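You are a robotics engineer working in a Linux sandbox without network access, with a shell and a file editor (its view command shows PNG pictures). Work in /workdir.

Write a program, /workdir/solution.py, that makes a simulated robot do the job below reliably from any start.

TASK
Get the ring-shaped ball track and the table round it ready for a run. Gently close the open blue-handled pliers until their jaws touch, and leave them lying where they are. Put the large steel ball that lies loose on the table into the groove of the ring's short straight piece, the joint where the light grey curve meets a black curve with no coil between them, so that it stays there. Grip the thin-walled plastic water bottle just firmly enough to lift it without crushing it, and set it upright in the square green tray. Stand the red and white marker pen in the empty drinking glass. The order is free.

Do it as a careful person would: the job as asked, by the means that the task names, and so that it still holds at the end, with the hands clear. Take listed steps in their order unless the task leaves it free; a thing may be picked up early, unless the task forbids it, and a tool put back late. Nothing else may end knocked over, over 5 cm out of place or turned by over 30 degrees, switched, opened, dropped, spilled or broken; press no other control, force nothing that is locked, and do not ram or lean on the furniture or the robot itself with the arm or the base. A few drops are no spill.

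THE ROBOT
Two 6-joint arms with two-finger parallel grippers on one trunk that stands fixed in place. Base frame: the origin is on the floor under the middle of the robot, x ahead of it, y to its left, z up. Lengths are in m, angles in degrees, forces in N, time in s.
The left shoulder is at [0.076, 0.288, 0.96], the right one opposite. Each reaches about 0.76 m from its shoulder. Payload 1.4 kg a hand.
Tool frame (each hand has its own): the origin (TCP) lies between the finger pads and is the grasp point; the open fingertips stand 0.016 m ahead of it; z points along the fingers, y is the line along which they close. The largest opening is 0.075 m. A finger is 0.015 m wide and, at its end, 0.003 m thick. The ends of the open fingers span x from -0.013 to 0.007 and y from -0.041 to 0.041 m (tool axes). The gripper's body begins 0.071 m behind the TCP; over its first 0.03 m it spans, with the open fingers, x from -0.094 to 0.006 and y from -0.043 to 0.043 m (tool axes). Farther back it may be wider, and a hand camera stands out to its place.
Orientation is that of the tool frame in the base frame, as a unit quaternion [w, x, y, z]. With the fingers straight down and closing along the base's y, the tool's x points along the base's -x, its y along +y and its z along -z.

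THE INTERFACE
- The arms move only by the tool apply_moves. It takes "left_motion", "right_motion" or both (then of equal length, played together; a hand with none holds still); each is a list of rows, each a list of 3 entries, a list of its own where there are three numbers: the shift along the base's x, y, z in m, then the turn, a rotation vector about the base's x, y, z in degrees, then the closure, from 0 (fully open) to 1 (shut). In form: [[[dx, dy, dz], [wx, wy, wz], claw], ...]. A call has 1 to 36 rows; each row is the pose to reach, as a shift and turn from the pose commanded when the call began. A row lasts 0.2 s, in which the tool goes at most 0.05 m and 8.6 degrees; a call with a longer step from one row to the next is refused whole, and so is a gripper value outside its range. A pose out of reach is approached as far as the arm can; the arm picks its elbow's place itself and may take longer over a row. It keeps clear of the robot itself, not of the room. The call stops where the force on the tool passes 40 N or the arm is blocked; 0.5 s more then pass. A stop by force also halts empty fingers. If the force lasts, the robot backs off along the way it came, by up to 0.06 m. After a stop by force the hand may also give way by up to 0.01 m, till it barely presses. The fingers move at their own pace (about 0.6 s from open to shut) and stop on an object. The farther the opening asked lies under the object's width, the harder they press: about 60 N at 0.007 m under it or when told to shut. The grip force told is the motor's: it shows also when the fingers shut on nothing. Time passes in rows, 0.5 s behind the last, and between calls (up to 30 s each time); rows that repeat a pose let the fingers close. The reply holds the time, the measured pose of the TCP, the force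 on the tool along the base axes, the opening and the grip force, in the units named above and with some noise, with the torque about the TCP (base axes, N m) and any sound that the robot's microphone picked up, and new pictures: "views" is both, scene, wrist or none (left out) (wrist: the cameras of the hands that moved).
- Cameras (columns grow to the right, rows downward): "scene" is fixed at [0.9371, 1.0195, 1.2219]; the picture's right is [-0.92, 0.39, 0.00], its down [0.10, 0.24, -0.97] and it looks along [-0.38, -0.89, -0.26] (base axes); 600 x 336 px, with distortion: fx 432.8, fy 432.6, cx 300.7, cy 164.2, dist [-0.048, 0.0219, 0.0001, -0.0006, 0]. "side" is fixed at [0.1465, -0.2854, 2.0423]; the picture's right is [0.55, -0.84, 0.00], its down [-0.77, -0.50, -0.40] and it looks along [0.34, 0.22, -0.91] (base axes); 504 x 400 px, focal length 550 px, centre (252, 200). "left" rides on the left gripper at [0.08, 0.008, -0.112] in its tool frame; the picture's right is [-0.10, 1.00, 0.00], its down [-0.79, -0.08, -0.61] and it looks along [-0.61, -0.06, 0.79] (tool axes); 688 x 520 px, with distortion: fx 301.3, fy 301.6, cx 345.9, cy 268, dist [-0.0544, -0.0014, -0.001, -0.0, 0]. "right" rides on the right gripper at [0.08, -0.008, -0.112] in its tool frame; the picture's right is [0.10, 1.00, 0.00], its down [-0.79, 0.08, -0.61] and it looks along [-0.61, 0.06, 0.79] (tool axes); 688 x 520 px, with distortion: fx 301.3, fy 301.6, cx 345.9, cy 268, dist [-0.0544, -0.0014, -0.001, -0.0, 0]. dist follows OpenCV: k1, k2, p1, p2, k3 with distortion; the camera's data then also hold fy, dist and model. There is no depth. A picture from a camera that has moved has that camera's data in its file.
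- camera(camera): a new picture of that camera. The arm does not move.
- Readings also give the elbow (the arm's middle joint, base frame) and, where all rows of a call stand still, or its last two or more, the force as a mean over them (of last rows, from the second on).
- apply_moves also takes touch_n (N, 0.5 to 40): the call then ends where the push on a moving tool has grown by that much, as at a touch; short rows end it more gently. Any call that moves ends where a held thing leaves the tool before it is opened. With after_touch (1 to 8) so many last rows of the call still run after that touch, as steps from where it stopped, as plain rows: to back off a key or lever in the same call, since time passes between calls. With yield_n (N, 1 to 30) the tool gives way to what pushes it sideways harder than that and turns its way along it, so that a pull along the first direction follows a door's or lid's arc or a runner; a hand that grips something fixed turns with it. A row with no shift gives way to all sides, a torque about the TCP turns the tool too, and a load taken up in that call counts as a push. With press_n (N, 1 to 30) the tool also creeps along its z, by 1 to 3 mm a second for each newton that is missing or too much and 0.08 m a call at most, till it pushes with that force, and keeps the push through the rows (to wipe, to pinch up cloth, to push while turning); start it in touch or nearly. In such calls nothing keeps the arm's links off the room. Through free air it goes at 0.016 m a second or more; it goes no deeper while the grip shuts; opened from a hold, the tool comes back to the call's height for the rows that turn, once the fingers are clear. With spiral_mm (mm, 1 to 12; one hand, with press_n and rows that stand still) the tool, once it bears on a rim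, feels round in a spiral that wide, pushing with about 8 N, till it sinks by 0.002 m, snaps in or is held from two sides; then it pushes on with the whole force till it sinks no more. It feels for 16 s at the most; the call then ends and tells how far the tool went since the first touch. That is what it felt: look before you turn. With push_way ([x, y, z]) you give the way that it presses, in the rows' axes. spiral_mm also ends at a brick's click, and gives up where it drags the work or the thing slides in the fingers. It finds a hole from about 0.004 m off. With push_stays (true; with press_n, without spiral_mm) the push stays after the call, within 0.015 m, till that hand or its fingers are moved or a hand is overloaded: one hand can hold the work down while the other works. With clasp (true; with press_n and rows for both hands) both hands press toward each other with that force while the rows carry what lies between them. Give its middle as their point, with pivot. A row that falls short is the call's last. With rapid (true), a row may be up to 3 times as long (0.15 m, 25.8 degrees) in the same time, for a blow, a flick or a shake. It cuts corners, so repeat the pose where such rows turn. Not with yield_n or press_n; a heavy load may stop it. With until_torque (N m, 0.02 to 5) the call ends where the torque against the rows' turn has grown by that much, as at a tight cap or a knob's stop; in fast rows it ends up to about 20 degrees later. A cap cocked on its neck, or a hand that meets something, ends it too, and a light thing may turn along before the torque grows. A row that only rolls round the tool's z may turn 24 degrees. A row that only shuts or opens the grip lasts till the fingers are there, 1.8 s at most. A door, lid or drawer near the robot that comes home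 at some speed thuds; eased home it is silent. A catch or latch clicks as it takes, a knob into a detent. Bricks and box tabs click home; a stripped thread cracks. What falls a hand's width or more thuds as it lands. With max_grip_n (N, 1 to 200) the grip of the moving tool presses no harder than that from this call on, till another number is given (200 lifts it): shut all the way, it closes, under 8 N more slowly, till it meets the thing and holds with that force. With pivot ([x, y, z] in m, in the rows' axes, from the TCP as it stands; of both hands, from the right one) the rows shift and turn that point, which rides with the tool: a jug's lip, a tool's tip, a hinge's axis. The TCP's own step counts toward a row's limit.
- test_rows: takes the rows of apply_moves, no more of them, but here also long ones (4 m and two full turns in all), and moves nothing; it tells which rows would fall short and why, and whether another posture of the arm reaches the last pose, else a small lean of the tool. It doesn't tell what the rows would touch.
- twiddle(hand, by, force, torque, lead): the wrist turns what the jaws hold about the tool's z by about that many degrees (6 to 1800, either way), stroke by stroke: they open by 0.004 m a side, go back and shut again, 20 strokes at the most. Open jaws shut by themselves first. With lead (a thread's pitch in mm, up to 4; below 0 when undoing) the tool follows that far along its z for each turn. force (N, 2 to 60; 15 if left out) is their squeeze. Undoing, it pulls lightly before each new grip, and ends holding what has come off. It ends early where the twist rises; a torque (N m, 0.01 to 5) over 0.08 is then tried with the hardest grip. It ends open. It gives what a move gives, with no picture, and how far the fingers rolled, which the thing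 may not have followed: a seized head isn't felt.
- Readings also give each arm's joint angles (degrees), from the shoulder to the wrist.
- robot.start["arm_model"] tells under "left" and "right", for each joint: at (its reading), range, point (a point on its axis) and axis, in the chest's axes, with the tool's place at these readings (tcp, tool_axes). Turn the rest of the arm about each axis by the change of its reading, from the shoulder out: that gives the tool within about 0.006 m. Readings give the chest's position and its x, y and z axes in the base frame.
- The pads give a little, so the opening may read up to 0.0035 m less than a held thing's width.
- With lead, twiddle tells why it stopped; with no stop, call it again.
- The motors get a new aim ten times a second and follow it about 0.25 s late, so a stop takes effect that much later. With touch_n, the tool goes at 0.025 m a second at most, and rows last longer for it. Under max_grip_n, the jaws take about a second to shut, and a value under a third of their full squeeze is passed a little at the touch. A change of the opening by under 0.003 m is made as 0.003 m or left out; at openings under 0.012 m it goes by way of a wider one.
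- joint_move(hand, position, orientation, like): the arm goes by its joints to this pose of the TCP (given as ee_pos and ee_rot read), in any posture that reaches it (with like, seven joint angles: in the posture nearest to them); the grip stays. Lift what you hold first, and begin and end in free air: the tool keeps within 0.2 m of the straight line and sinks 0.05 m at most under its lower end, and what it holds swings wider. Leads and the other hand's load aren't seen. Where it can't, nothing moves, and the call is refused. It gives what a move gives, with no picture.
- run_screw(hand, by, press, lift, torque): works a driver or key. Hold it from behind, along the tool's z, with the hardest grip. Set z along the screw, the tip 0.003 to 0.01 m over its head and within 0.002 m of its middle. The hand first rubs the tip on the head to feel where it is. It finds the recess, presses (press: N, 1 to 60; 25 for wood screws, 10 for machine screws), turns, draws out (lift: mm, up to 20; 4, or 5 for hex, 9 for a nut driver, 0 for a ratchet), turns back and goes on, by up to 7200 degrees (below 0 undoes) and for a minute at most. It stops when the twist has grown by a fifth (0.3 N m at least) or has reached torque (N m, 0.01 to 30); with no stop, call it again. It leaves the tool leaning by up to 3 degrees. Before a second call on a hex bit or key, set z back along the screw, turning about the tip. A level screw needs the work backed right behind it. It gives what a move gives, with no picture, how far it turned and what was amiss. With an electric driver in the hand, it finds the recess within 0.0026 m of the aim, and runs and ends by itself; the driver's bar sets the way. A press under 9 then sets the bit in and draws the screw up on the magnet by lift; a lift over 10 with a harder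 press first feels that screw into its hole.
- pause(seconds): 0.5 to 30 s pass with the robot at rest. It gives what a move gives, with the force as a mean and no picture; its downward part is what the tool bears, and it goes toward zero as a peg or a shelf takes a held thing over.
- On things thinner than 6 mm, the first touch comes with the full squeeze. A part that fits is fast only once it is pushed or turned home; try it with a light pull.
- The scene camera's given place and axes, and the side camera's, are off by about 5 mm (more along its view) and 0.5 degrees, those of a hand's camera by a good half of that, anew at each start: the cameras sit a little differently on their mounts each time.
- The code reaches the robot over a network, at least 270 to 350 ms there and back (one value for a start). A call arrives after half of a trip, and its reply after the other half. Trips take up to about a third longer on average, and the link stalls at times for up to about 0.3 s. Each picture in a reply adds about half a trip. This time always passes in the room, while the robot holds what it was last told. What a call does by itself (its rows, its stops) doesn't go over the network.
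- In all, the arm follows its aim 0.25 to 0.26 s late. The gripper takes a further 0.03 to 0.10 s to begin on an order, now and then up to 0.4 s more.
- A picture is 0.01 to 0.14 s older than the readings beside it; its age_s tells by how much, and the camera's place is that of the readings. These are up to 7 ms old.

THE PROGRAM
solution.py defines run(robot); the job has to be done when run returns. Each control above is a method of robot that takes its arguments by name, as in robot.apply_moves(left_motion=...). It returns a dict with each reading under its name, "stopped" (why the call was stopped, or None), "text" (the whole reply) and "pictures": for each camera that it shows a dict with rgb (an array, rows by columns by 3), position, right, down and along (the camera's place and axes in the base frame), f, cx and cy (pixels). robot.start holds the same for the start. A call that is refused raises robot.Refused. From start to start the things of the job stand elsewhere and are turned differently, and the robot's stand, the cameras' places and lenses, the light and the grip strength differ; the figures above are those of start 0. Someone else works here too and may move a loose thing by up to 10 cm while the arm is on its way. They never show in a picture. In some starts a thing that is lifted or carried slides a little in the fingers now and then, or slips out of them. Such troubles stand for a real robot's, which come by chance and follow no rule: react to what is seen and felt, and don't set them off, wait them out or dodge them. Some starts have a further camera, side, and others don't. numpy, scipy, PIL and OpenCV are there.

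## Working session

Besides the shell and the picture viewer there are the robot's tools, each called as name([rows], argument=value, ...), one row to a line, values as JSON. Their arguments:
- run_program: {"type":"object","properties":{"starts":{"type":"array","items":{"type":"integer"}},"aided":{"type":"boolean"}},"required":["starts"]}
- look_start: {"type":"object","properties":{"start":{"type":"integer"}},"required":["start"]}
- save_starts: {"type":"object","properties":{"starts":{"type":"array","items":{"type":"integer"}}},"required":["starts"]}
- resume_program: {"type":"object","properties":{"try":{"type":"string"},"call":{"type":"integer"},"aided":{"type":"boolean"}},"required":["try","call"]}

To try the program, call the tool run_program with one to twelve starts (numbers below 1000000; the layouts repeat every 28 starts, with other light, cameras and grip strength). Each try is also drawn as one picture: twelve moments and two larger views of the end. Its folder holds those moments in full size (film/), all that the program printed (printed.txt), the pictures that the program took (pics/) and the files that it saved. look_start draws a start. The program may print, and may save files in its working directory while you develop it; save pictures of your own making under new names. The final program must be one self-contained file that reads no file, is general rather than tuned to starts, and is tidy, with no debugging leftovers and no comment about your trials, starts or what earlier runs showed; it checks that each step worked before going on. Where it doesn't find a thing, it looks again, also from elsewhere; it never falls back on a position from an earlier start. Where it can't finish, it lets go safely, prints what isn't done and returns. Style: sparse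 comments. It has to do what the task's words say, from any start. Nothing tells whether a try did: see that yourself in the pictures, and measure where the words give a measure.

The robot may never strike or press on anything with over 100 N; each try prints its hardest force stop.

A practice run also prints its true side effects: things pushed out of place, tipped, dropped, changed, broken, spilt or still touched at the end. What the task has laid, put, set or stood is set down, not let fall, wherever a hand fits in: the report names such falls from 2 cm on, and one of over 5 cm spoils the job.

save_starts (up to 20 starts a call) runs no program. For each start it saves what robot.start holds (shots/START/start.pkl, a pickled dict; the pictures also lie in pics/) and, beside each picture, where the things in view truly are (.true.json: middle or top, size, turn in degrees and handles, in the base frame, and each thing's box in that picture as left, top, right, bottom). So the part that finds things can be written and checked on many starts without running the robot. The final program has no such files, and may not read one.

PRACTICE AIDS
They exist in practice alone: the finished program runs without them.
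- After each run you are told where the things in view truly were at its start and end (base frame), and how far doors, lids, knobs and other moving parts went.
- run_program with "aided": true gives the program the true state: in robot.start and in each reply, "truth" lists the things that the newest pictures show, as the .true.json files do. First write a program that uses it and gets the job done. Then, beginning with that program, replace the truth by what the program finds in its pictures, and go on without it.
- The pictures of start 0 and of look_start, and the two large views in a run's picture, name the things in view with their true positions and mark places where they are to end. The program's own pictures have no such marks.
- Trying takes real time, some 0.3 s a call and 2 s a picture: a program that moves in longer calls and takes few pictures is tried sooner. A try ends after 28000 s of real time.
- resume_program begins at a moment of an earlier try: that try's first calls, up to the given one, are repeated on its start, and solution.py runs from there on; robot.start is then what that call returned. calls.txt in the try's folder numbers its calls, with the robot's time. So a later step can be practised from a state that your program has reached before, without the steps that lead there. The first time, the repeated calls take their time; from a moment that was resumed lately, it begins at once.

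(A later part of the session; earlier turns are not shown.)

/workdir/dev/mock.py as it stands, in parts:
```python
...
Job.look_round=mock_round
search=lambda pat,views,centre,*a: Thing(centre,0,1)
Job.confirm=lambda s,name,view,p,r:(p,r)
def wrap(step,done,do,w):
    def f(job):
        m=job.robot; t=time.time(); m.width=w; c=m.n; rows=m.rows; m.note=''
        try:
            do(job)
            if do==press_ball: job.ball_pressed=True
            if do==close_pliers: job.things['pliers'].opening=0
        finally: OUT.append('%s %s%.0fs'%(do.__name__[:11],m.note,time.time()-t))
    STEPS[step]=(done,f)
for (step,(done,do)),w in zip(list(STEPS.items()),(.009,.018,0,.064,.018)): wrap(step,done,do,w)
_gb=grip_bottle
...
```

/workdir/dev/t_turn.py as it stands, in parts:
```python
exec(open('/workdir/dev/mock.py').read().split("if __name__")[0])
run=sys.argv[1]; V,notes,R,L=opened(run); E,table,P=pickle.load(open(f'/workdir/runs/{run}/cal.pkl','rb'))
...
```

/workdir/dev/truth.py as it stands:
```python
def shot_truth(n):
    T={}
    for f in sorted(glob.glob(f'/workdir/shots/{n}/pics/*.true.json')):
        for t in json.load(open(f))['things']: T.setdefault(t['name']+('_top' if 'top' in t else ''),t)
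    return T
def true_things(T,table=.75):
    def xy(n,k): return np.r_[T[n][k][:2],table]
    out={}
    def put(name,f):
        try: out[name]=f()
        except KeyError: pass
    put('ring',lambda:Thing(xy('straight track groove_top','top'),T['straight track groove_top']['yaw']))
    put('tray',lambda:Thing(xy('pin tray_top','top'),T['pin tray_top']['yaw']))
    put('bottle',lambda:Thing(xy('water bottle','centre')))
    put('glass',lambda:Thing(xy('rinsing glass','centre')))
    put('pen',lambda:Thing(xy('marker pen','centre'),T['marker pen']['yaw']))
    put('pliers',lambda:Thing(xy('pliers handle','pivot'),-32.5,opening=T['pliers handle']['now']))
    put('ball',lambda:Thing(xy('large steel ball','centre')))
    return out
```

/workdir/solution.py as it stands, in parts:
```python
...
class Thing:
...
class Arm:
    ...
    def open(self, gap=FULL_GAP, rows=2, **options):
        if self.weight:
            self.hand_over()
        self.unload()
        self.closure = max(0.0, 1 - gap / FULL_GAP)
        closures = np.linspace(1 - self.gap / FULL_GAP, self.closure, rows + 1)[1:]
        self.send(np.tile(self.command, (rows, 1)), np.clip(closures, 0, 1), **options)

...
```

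```bash
cd /workdir && cat src/e_arm.py src/f_job.py
```

```text
# ---------------------------------------------------------------- moving the arms

FULL_GAP = 0.075
PARK = [-20, 0, 92, 76, 0, 0]
BENT_ELBOW = 45
# How far a joint's command has to lead it, going down and going up (degrees); refined as the arm moves.
USUAL_LEAD = np.array([[-0.2, -0.9, -0.9, -0.4, -0.3, -0.25], [0.2, 0.7, 0.3, 0.7, 0.3, 0.25]])
GIVE = np.array([0.72, 0.72, 0.72, 5, 5, 5])  # degrees per N m


def slack(q):
    """Degrees to the nearest joint limit; below 0 where out of reach."""
    return np.nan_to_num(np.minimum(q - LOWER, UPPER - q).min(-1), nan=-99)


def eased(hand, path, pace=1.0, rows=None):
    """The path as lists of rows, one for each call, that start and end slowly; in one call if rows is given."""
    p, r = forward(hand, path)
    turned = np.degrees(norm(rotvec(r[1:] @ inverted(r[:-1]))))
    steps = np.max([norm(np.diff(p, axis=0)) / 0.042, turned / 6.5, np.abs(np.diff(path, axis=0)).max(1) / 8], 0)
    progress = np.r_[0, np.cumsum(steps / pace + 1e-6)]
    calls = 1 if rows else int(np.ceil(progress[-1] / 16))
    t = np.linspace(0, 1, (rows or int(1.5 * progress[-1] / calls) + 2) + 1)[1:]
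    marks = (np.arange(calls)[:, None] + t * t * (3 - 2 * t)) * progress[-1] / calls
    return np.stack([np.interp(marks, progress, joint) for joint in path.T], -1)


class Arm:
    def __init__(self, job, hand):
        self.job, self.hand = job, hand
        self.errors = ARM_USUAL
        self.command = self.joints
        self.leads = USUAL_LEAD.copy()
        self.last_way = np.zeros(6)
        self.closure = 0.0
        self.holding, self.weight, self.held_gap = None, 0.0, 0.0
        self.held = np.zeros(3), np.eye(3)
        self.picked = self.way_out = None
        self.stopped_at = []

    @property
    def joints(self):
        return from_reading(self.hand, self.job.reading[self.hand + "_joint angles"])

    @property
    def gap(self):
        return self.job.reading[self.hand + "_finger_gap"]

    @property
    def grip(self):
        return self.job.reading[self.hand + "_grip_force"]

    @property
    def load(self):
        return moved(LOADS[self.holding], *self.held)

    @property
    def other(self):
        return self.job.arms[HANDS[self.hand == "left"]]

    def pose(self, q=None):
        return true_pose(self.hand, self.errors, self.joints if q is None else q)

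    def solve(self, p, r):
        q = inverse(self.hand, p - base_shift(self.hand, self.errors), r)
        return q - joint_error(self.errors, q - self.errors[:6])

    def sag(self, q):
        """How far the command has to lead the joints for each newton that hangs on the tool."""
        rise = forward(self.hand, q[..., None, :] + 0.01 * np.eye(6))[0][..., 2] - forward(self.hand, q)[0][..., 2:]
        return GIVE * np.degrees(rise / 0.01)

    def lead(self):
        return self.command - self.joints - self.weight * self.sag(self.joints)

    def friction(self, change):
        return np.where(change > 0, self.leads[1], self.leads[0])

    def balls(self, q, on_tool):
        shift = base_shift(self.hand, self.errors)
        parts = zip((UPPER_ARM_BALLS, FOREARM_BALLS, WRIST_BALLS, on_tool), links(self.hand, q + joint_error(self.errors, q)))
        return np.concatenate([moved(balls, p + shift, r) for balls, (p, r) in parts], -2)

    def body(self, q=None):
        return self.balls(self.joints if q is None else q, np.r_[PALM, finger_balls(self.gap), self.load])

    def obstacles(self, but=()):
        return self.job.solids(but) + [balls_solid(self.other.body() + [0, 0, 0, 0.01])]

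    def line(self, start, p, r, steps=20):
        p0, r0 = self.pose(start)
        share = np.linspace(0, 1, steps)[:, None]
        return self.solve(p0 + share * (p - p0), rotmat(share * rotvec(r @ r0.T)) @ r0)

    def strain(self, q):
        """Cost of postures: with a straight elbow or a wide swing, the joints' friction reads as a large force."""
        cost = 4 * ramp(q[..., 2], 70, 25) ** 2 + 2 * ramp(np.abs(q[..., 4]), 45, 75) ** 2
        return cost + sum(3 * ramp(np.abs(q - bad).max(-1), 20, 5) for bad in self.stopped_at)

    def rate(self, p, r, away, gap, touched=()):
        """Cost of going straight from p + away to each pose; the fingers alone may come near what is touched."""
        q = self.solve(p + np.linspace(0, 1, 4)[:, None, None] * away, r)
        margin = slack(q).min(0)
        able, room = margin > 3, np.full(len(p), -1.0)
        if able.any():
            fingers = moved(finger_balls(gap), *self.pose(q[:, able]))
            solids = self.obstacles(but=("table",) + tuple(touched))
            room[able] = np.minimum(clearance(fingers, solids) + 0.003,
                                    clearance(self.balls(q[:, able], PALM), self.obstacles())).min(0)
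        cost = 3 * ramp(room, 0.025, 0.005) ** 2 + ramp(margin, 15, 3) ** 2 + self.strain(q).max(0)
        return np.where(room > 0.005, cost, np.inf)

    def route(self, goal, start=None, straight=False, safe=0.03):
        """Legs of a clear way to the goal posture; straight legs keep a load upright."""
        start = self.joints if start is None else start
        if min(slack(start), slack(goal)) < -3:
            raise NoWay(f"out of the {self.hand} arm's reach")
        random = np.random.default_rng(0)
        for count, spreads in [(150, [0.3, 1])] + 5 * [(25, [1, 1.4])]:
            share, spread = random.choice([0, 0.25, 0.5, 0.75, 1], (count, 1)), random.choice(spreads, (count, 1))
            if straight:
                (p0, p1), (r0, r1) = self.pose(np.array([start, goal]))
                aside = spread * np.c_[random.normal(0, 0.07, (count, 2)), random.uniform(0, 0.16, count)]
                vias = self.solve(p0 + share * (p1 - p0) + aside,
                                  turn(2, random.normal(0, 8, count)) @ rotmat(share * rotvec(r1 @ r0.T)) @ r0)
            else:
                vias = start + share * (goal - start) + spread * random.normal([0, -15, 0, -5, 0, 0], 18, (count, 6))
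            vias = vias[(slack(vias) > 3) & (vias[:, 2] > min(BENT_ELBOW, start[2], goal[2]))]
            if legs := self.connect(np.r_[[start, goal], vias], straight, safe):
                return legs
        raise NoWay(f"no clear way for the {self.hand} arm")

    def connect(self, nodes, straight, safe):
        """Legs of a short way from the first posture to the second, by way of the others; a leg is checked when needed."""
        solids = self.obstacles()
        room = clearance(self.body(nodes), solids)
        keep = (room > 0.6 * safe) | (np.arange(len(nodes)) < 2)
        nodes, room = nodes[keep], room[keep]
        marks = moved(grid([0, 0.08], [0], [0, -0.2], [0]), *self.pose(nodes))
        lengths = norm(marks[:, None] - marks).max(-1) + 0.0005 * np.abs(nodes[:, None] - nodes).max(-1)
        costs, legs, share = lengths + 0.05, {}, np.linspace(0, 1, 24)
        for _ in range(200):
            before, chain = dijkstra(costs, indices=1, return_predecessors=True)[1], [0]
            if before[0] < 0:
                break
            while chain[-1] != 1:
                chain.append(before[chain[-1]])
            pairs = list(zip(chain, chain[1:]))
            if all(pair in legs for pair in pairs):
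                return [legs[pair] for pair in pairs]
            for i, j in (pair for pair in pairs if pair not in legs):
                leg = self.line(nodes[i], *self.pose(nodes[j]), 24) if straight else np.linspace(nodes[i], nodes[j], 24)
                legs[i, j], legs[j, i], cost = leg, leg[::-1], np.inf
                if slack(leg[1:]).min() > -1:
                    free = clearance(self.body(leg), solids)
                    wanted = np.minimum(room[i] + 0.2 * share * lengths[i, j], room[j] + 0.2 * (1 - share) * lengths[i, j])
                    if free.min() > min(0.01, room[i] - 0.002, room[j] - 0.002):
                        cost = costs[i, j] + 30 * max(0, np.max(np.minimum(wanted, safe) - free))
                costs[i, j] = costs[j, i] = cost
        return None

    def send(self, commands, closures=None, **options):
        p0, r0 = forward(self.hand, self.command)
        p, r = forward(self.hand, commands)
        closures = np.broadcast_to(self.closure if closures is None else closures, len(commands))
        rows = zip((p - p0).tolist(), np.degrees(rotvec(r @ r0.T)).tolist(), closures.tolist())
        stopped = self.job.call("apply_moves", **{self.hand + "_motion": [list(row) for row in rows]}, **options)["stopped"]
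        lost, blocked = "left the tool" in str(stopped), "blocked" in str(stopped)
        self.command = self.joints if stopped else commands[-1]
        if stopped:
            self.last_way = np.zeros(6)
        if self.holding and (lost or self.gap < self.held_gap - 0.005):
            name, (p, r) = self.holding, self.pose()
            self.unload()
            self.job.slips[name] += 1
            self.way_out = p - 0.07 * r[:, 2], r
            raise Failed(f"the {name} slipped out")
        if blocked and self.weight:  # the arm has sagged since the stop
            self.command = commands[-1] - self.weight * self.sag(self.joints) - self.friction(commands[-1] - commands[0])
            raise Blocked(f"the {self.hand} arm {stopped}")
        arrived = blocked and norm(forward(self.hand, self.joints)[0] - p[-1]) < 0.03
        if stopped and not lost and not arrived:
            self.stopped_at.append(self.joints)
            raise Failed(f"the {self.hand} arm {stopped}")

    def follow(self, path, pace=1.0, kick=1.0):
        """Plays a path of postures, easing in and out, with the command leading the joints by their friction."""
        if slack(path[1:]).min() < -3:
            raise Failed(f"out of the {self.hand} arm's reach")
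        lead, path = self.lead(), np.r_[[self.joints], path[1:]]
        change = path[-1] - path[len(path) // 2 - 1]
        way = np.sign(change) * (np.abs(change) > 0.04)
        anew = (way != 0) & ((way != self.last_way) | (np.abs(change) > 3))
        path = path + self.weight * self.sag(path) + lead
        path += kick * anew * (self.friction(way) - lead) * ramp(np.linspace(0, 1, len(path)), 0, 0.4)[:, None]
        for commands in eased(self.hand, path, pace):
            self.send(commands)
        self.last_way = np.where(way != 0, way, self.last_way)
        return way * (np.abs(change) > 1)

    def glide(self, path, pace=1.0):
        """Follows a path through free air; an empty hand learns the joints' friction from it."""
        way = self.follow(path, pace) * (self.holding is None)
        for row, sign in enumerate((-1, 1)):
            self.leads[row] += 0.5 * (way == sign) * (np.clip(self.lead(), -2.5, 2.5) - self.leads[row])

    def travel(self, goal, pace=1.0, **options):
        if not np.allclose(goal, self.joints, 0, 1.5):
            for leg in self.route(goal, **options):
                self.glide(leg, pace)

    def approach(self, p, r, **options):
        """Goes to a pose in free air, to which the hand returns when it backs out."""
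        self.way_out = None
        self.travel(self.solve(p, r), **options)
        self.way_out = p, r

    def back_out(self):
        way_out, self.way_out = self.way_out, None
        if way_out:
            self.slide(*way_out, 0.3)

    def hold(self, name):
        """Notes how a thing that the fingers have closed on, and so centred, sits in the hand."""
        self.holding, self.held_gap, self.picked = name, self.gap, self.job.things.pop(name)
        p, r = self.pose()
        self.held = r.T @ (self.picked.at - p), r.T @ turn(2, self.picked.yaw)
        self.held[0][1] -= self.load[:, 1].mean()

    def carried(self):
        p, r = self.pose()
        return p + r @ self.held[0], r @ self.held[1]

    def placing(self, at, axes):
        """Tool poses that give the held thing these poses."""
        r = axes @ self.held[1].T
        return at - r @ self.held[0], r

    def unload(self):
        if self.holding:
            at, axes = self.carried()
            self.job.things[self.holding] = Thing(np.r_[at[:2], self.job.calibration.table], bearing(axes[:, 0]))
        self.holding, self.weight = None, 0.0

    def hand_over(self):
        """Leaves the weight to what the held thing stands on."""
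        weight, self.weight = self.weight, 0.0
        self.send(np.linspace(self.command, self.command - weight * self.sag(self.joints), 13)[1:])

    def hop(self, lifted, p, r, height, weight):
        """Lifts a load, carries it over, brings it down and leaves its weight to the ground, all in one call."""
        over = self.solve(p + height * UP, r)
        legs = self.route(over, start=lifted, straight=True, safe=0.015)
        path = np.concatenate([[self.joints, lifted]] + [leg[1:] for leg in legs] + [self.line(over, p, r, 4)[1:]])
        commands = path[1:] + self.friction(np.diff(path, axis=0))
        commands = np.r_[[self.command], commands + weight * self.sag(path[1:]), commands[-1:]]
        self.weight, self.last_way = 0.0, np.zeros(6)
        self.send(eased(self.hand, commands, rows=36)[0])

    def slide(self, p, r, pace=0.4):
        self.follow(self.line(self.joints, p, r), pace)

    def reach(self, p, r, within=0.0015, pace=0.4):
        """Goes straight to a pose, and corrects what friction leaves over."""
        self.slide(p, r, pace)
        for n in range(6):
            self.rest()
            if norm(self.pose()[0] - p) < within * (1 + n / 4):
                break
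            self.follow(self.line(self.joints, p, r, 4), 0.3, kick=0.85 ** (n + 1))

    def lower(self, p, r, within=0.0012, tries=4):
        """Comes down to a pose at which something may touch, without forcing it."""
        for n in range(tries):
            self.follow(self.line(self.joints, p, r, 8), 0.15, kick=1.0 if n == 0 else 0.5)
            self.rest()
            if self.pose()[0][2] - p[2] < within:
                break

    def rest(self):
        for _ in range(5):
            before = np.array(self.job.reading[self.hand + "_ee_pos"])
            if norm(self.job.call("pause", seconds=0.5)[self.hand + "_ee_pos"] - before) < 0.0006:
                break

    def park(self):
        q = mirrored(self.hand, PARK)
        if self.job.calibration:
            self.errors = self.job.calibration.errors[self.hand]
            self.travel(q)
        else:
            self.glide(np.linspace(self.joints, q, 24))
        p, r = forward(self.hand, q)
        x, y, z, w = Rotation.from_matrix(r).as_quat().tolist()
        self.job.call("joint_move", hand=self.hand, position=p.tolist(), orientation=[w, x, y, z], like=to_reading(self.hand, q))
        self.command = q
        if self.closure:
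            self.open()

    def open(self, gap=FULL_GAP, rows=2, **options):
        if self.weight:
            self.hand_over()
        self.unload()
        self.closure = max(0.0, 1 - gap / FULL_GAP)
        closures = np.linspace(1 - self.gap / FULL_GAP, self.closure, rows + 1)[1:]
        self.send(np.tile(self.command, (rows, 1)), np.clip(closures, 0, 1), **options)

    def squeeze(self, force):
        self.closure = 1.0
        for _ in range(6):
            before = self.gap
            self.send(np.tile(self.command, (4, 1)), max_grip_n=force)
            if abs(before - self.gap) < 0.0005:
                break

    def look(self, at_load=False, refit=True):
        """A picture; unless it is meant to show what the other hand holds, that counts as hiding the scene."""
        self.rest()
        picture = self.job.robot.camera(camera=self.hand)["pictures"][self.hand]
        other = self.other.body()
        view = View(self.hand, picture, self.job.reading, other[:len(other) - at_load * len(self.other.load)])
        view.place(self.errors)
        if refit and self.job.calibration:
            self.job.calibration.locate(view)
            self.errors = view.errors
        return view

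    def aim(self, points, elevation, unlike=(), clear_of=()):
        """Takes the camera to where it sees all the points, from a side unlike that of the given views."""
        points = np.array(points)
        target = points.mean(0)
        heading, tilt, roll, distance = grid(range(0, 360, 20), range(5, 70, 12), range(0, 360, 30), (0.25, 0.32, 0.42, 0.55)).T
        r = tool_axes(heading, tilt, roll)
        eyes = target - distance[:, None] * (r @ unit(np.array([-0.27, 0, 1])))
        q = self.solve(eyes - r @ CAMERA_AT[self.hand], r)
        q, eyes, r = (values[(slack(q) > 5) & (q[:, 2] > BENT_ELBOW)] for values in (q, eyes, r))
        rays = unit(points - eyes[:, None])
        seen = rays @ r
        off_picture = ramp(np.abs(seen[..., 0] + 0.26), 0.2, 0.32) + ramp(np.abs(seen[..., 1]), 0.45, 0.65)
        sights = np.linspace(eyes[:, None], points - 0.05 * rays, 10, axis=2)
        in_the_way = [balls_solid(balls.reshape(-1, 4)) for balls in clear_of]
        opaque = in_the_way + self.job.solids(but=set(self.job.things) - {"bottle"} | {"table"})
        in_sight = np.min([solid(sights).min(-1) for solid in opaque + [balls_solid(self.other.body())]], 0)
        cost = np.mean(9 * off_picture + 5 * ramp(in_sight, 0.025, -0.005), 1) + 2 * norm(eyes - target)
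        cost += ((np.degrees(np.arcsin(unit(eyes - target)[:, 2])) - elevation) / 15) ** 2
        cost += 0.002 * np.abs(q - self.joints).max(-1) + self.strain(q)
        for view in unlike:
            cost += 2 * ramp(norm(unit(eyes - target) - unit(view.at - target)), 0.6, 0)
        solids = self.obstacles() + in_the_way
        for k in np.argsort(cost):
            if clearance(self.body(q[k]), solids) > 0.04:
                return self.travel(q[k])
        raise NoWay(f"no viewpoint for the {self.hand} camera")


# ---------------------------------------------------------------- the scene

SURVEY = np.array([[60, 5, 86, 81, -48, 86], [48, 43, 49, 51, -33, 105], [12, 22, 69, 47, 9, 107], [30, 0, 95, 65, 0, 0],
                   [35, 30, 60, 75, 0, -45], [21, 34, 56, 64, 23, -95], [9, -10, 121, 11, 28, -107]])
TRUNK = post(np.array([0, -0.4, 0]), np.array([0, 0.4, 0]), 0.12, 0.88)
PLACED = {"pen": ("standing pen", "glass", find_standing_pen), "ball": ("seated ball", "ring", find_seated_ball)}


class Job:
    def __init__(self, robot):
        self.robot, self.reading = robot, robot.start
        self.calibration, self.things = None, {}
        self.on_table, self.doubted, self.slips = [], {}, Counter()
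        self.arms = {hand: Arm(self, hand) for hand in HANDS}

    def call(self, name, **arguments):
        try:
            self.reading = getattr(self.robot, name)(**arguments)
        except self.robot.Refused as refusal:
            raise Failed(f"{name} was refused: {refusal}")
        return self.reading

    def thing(self, name):
        if name not in self.things:
            raise NoWay(f"no {name} in sight")
        return self.things[name]

    def solids(self, but=()):
        table = [] if "table" in but else [lambda points: points[..., 2] - self.calibration.table]
        return table + [TRUNK] + [solid for name, thing in self.things.items() if name not in but
                                  for solid in solids_of(name, thing)]

    def pictures_from(self, postures):
        views = []
        for arm in self.arms.values():
            arm.park()
        for arm in self.arms.values():
            for q in postures:
                arm.glide(np.linspace(arm.joints, mirrored(arm.hand, q), 24))
                views.append(arm.look())
            arm.glide(np.linspace(arm.joints, mirrored(arm.hand, PARK), 24))
        return views

    def calibrate(self):
        for _ in range(3):
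            self.calibration = None
            self.calibration = Calibration(self.pictures_from(SURVEY))
            if self.calibration.support > 400:
                break

    def look_round(self):
        """Finds all things anew, from further viewpoints if some are missing."""
        self.things = {}
        for postures in ([0, 1, 5], [2, 4], [0, 3, 6]):
            views = self.pictures_from(SURVEY[postures])
            if all([self.look_for(name, views) for name in KINDS]):
                break

    def look_for(self, name, views):
        placed, holder, find_placed = PLACED.get(name, (name, None, None))
        if name in self.things or placed in self.things:
            return True
        if holder in self.things and (thing := find_placed(views, self.things[holder])):
            self.things[placed] = thing
            return True

        def free(points):
            return np.min([solid(points + 0.004 * UP) for solid in self.solids(but=["table"])], 0) > 0.005

        thing = find(name, views, np.array([0.6, 0, self.calibration.table]), 0.33, free if name == "ball" else None)
        if thing:
            self.things[name] = thing
            outline = circle(CURVE_RADIUS, 12) + [0, CURVE_RADIUS + STRAIGHT / 2] if name == "ring" else [(0, 0)]
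            self.on_table += [thing.point(*point)[:2] for point in outline]
        return bool(thing)

    def doubt(self, name):
        """Whether a thing that does not show may have been moved; not so where it was missed and then found again."""
        at, before = self.thing(name).at, self.doubted.get(name, np.inf)
        self.doubted[name] = at
        return norm(at - before) > 0.01

    def see_close(self, name, view):
        """A thing as a close view shows it; fails if it seems to have been moved."""
        old = self.thing(name)
        new = find_close(name, view, old)
        if not new and self.doubt(name):
            raise Failed(f"no {name} at the known place")
        return new or old

    def confirm(self, name, view, p, r):
        """Finds a thing anew near its known place, and moves a pose along with it."""
        old, new = self.thing(name), self.see_close(name, view)
        self.things[name], turned = new, turn(2, new.yaw - old.yaw)
        return new.at + turned @ (p - old.at), turned @ r

    def find_again(self, name, watcher):
        """Looks from two sides for a thing that someone has moved."""
        old, views = self.thing(name), []
        for _ in range(2):
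            watcher.aim(old.at + np.c_[circle(0.12, 4), np.full(4, 0.04)], 58, unlike=views)
            views.append(watcher.look())
        new = find(name, views, old.at, 0.13)
        if not new:
            raise Failed(f"lost sight of the {name}")
        self.things[name] = new


# ---------------------------------------------------------------- picking up and putting down

HOVER = 0.06
CARRY = 0.045
SPARE = 0.018
BOTTLE_WEIGHT = 3.1


def cheapest(costs, what):
    if not np.isfinite(costs).any():
        raise NoWay(f"no way to {what}")
    return np.unravel_index(np.argmin(costs), np.shape(costs))


def over_table(job, centre, r, gap):
    """Tool positions that have a point between the fingers and the fingertips just over the table."""
    tips = grid([-0.008, 0.007], [-gap / 2 - 0.003, gap / 2 + 0.003], [0.016])
    depth = (centre[..., 2] + (r[..., 2, :] @ tips.T).min(-1) - job.calibration.table - 0.002) / r[..., 2, 2]
    return centre - depth[..., None] * r[..., 2]


def rate_grips(arm, name, centre, r, width):
    return arm.rate(over_table(arm.job, centre, r, width + SPARE), r, HOVER * UP, width + SPARE, [name])


def come_down(arm, name, centre, r, width):
    """Brings the open fingers down round a point of a thing on the table, after a close look at it."""
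    job, gap = arm.job, width + SPARE
    arm.open(gap)
    arm.approach(over_table(job, centre, r, gap) + HOVER * UP, r)
    centre, r = job.confirm(name, arm.look(), centre, r)
    p = over_table(job, centre, r, gap)
    arm.reach(p + 0.022 * UP, r)
    job.see_close(name, arm.look(refit=False))
    arm.lower(p, r)
    return centre, r


def pick_up(arm, name, centre, r, width):
    centre, r = come_down(arm, name, centre, r, width)
    arm.open(width + 0.006)
    arm.lower(over_table(arm.job, centre, r, width + 0.006), r)
    arm.squeeze(25)
    if not width - 0.005 < arm.gap < width + 0.004:
        raise Failed(f"the fingers missed the {name}")
    # The thing lines up with the pads; its x is taken toward the camera's side.
    r = arm.pose()[1]
    arm.job.thing(name).yaw = bearing(np.cross(UP, r[:, 1]))
    arm.hold(name)
    arm.back_out()


def free_places(job, name, thing):
    """Places and turns at which a thing would lie free, among the places where things have been seen."""
    x, y, spin = grid(np.linspace(-0.24, 0.24, 17), np.linspace(-0.24, 0.24, 17), range(-180, 180, 15)).T
    at, yaw = thing.at + np.c_[x, y, 0 * x], thing.yaw + spin
    balls = moved(LOADS[name], at, turn(2, yaw))
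    effort = 3 * np.hypot(x, y) + np.abs(spin) / 180
    among = Delaunay(job.on_table, qhull_options="QJ").find_simplex(balls[..., :2]).min(1) >= 0
    keep = np.flatnonzero(among | (effort < 0.01))
    room = clearance(balls[keep], job.solids(but=["table", name]))
    keep, room = keep[room > 0.005], room[room > 0.005]
    return at[keep], yaw[keep], effort[keep] + ramp(room, 0.025, 0.005)


def way_back(r):
    return -0.07 * unit(r[..., 2] * [1, 1, 0])


def lifted_pose(arm):
    """The hand's pose with the bottle at carrying height; outside the tray, it draws back a little to ease the arm."""
    job, (at, axes) = arm.job, arm.carried()
    p, r = arm.placing(np.r_[at[:2], job.calibration.table + CARRY], turn(2, bearing(axes[:, 0])))
    return p + 0.25 * way_back(r) * (norm(at - job.thing("tray").at) > 0.07), r


def put_down(arm, at, yaw, cost):
    """Sets the held thing down at the best of these places."""
    bottle, gap = arm.holding == "bottle", min(arm.gap + 0.014, FULL_GAP)
    p, r = arm.placing(at, turn(2, yaw))
    k, = cheapest(cost + arm.rate(p, r, way_back(r) if bottle else HOVER * UP, gap), f"put the {arm.holding} down")
    p, r = p[k], r[k]
    if bottle:
        arm.hop(arm.solve(*lifted_pose(arm)), p, r, CARRY, BOTTLE_WEIGHT)
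        arm.way_out = p + way_back(r), r
    else:
        arm.approach(p + HOVER * UP, r)
        arm.reach(p + 0.015 * UP, r, within=0.004, pace=0.2)
        arm.lower(p, r, within=0.002, tries=2)
    arm.open(gap, rows=4)
    arm.back_out()


def let_go(job):
    """Frees both hands after a mishap and takes them back."""
    for arm in job.arms.values():
        for _ in range(4):
            with suppress(Failed):
                if arm.holding:
                    arm.back_out()
                    put_down(arm, *free_places(job, arm.holding, arm.picked))
        with suppress(Failed):
            arm.open(arm.gap + 0.02, rows=4)
            arm.back_out()
    go_back(job)


def go_back(job):
    for arm in 2 * list(job.arms.values()):
        with suppress(NoWay):
            arm.errors = job.calibration.errors[arm.hand]
            arm.travel(mirrored(arm.hand, PARK))
```

```bash
cd /workdir && cp dev/mock.py keep/mock_press.py && python3 - <<'E'
s=open('dev/mock.py').read()
s=s.replace("            if do==press_ball: job.ball_pressed=True\n","").replace("(.009,.018,0,.064,.018)","(.009,.018,.064,.018)").replace("search=lambda pat,views,centre,*a: Thing(centre,0,1)\n","")
open('dev/mock.py','w').write(s)
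E
cat src/*.py > solution.py; python3 -m pyflakes solution.py 2>&1 | head; grep -n "while " solution.py; OMP_NUM_THREADS=1 timeout 300 python3 dev/mock.py 0 6 12; python3 - <<'E'
import random
random.seed(2130)
print([28*random.randrange(1000,35000)+l for l in (0,1,2,6,7,8,9,10,11,12,14,15)])
E
head -12 solution.py
```

```text
python3.13: No module named pyflakes
979:            while chain[-1] != 1:
1535:    """Closes the fingers on the bottle, while the other hand watches it and the places it is to go to."""
1779:        while steps := [step for step in undone(job) if tries[step] < MOST_TRIES and stuck[step] < 3]:
0 close_plier l0.8 0s | seat_ball l2.2 1s | move_bottle 0.6 (r d0 h112 t80 e75)0.0 2s | stand_pen l5.5 2.8 2s | stand_pen l2.2 1.2 1s | all done calls 146
6 close_plier r1.0 0s | seat_ball l3.2 1s | move_bottle 1.3 (r d5 h113 t75 e59)0.0 2s | stand_pen r2.3 0.1 3s | all done calls 118
12 close_plier r1.0 0s | seat_ball l3.5 1s | move_bottle 0.7 (r d0 h112 t80 e65)0.0 2s | stand_pen r0.8 0.5 3s | all done calls 124
[442876, 571201, 43682, 814946, 860111, 666408, 28905, 551890, 698163, 309356, 391398, 526471]
"""Closes the pliers, seats the ball, stands the pen in the glass and sets the bottle in the tray."""
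from collections import Counter
from contextlib import suppress
from dataclasses import dataclass
from itertools import combinations, product

import cv2
import numpy as np
from scipy.sparse.csgraph import dijkstra
from scipy.spatial import Delaunay
from scipy.spatial.transform import Rotation
```

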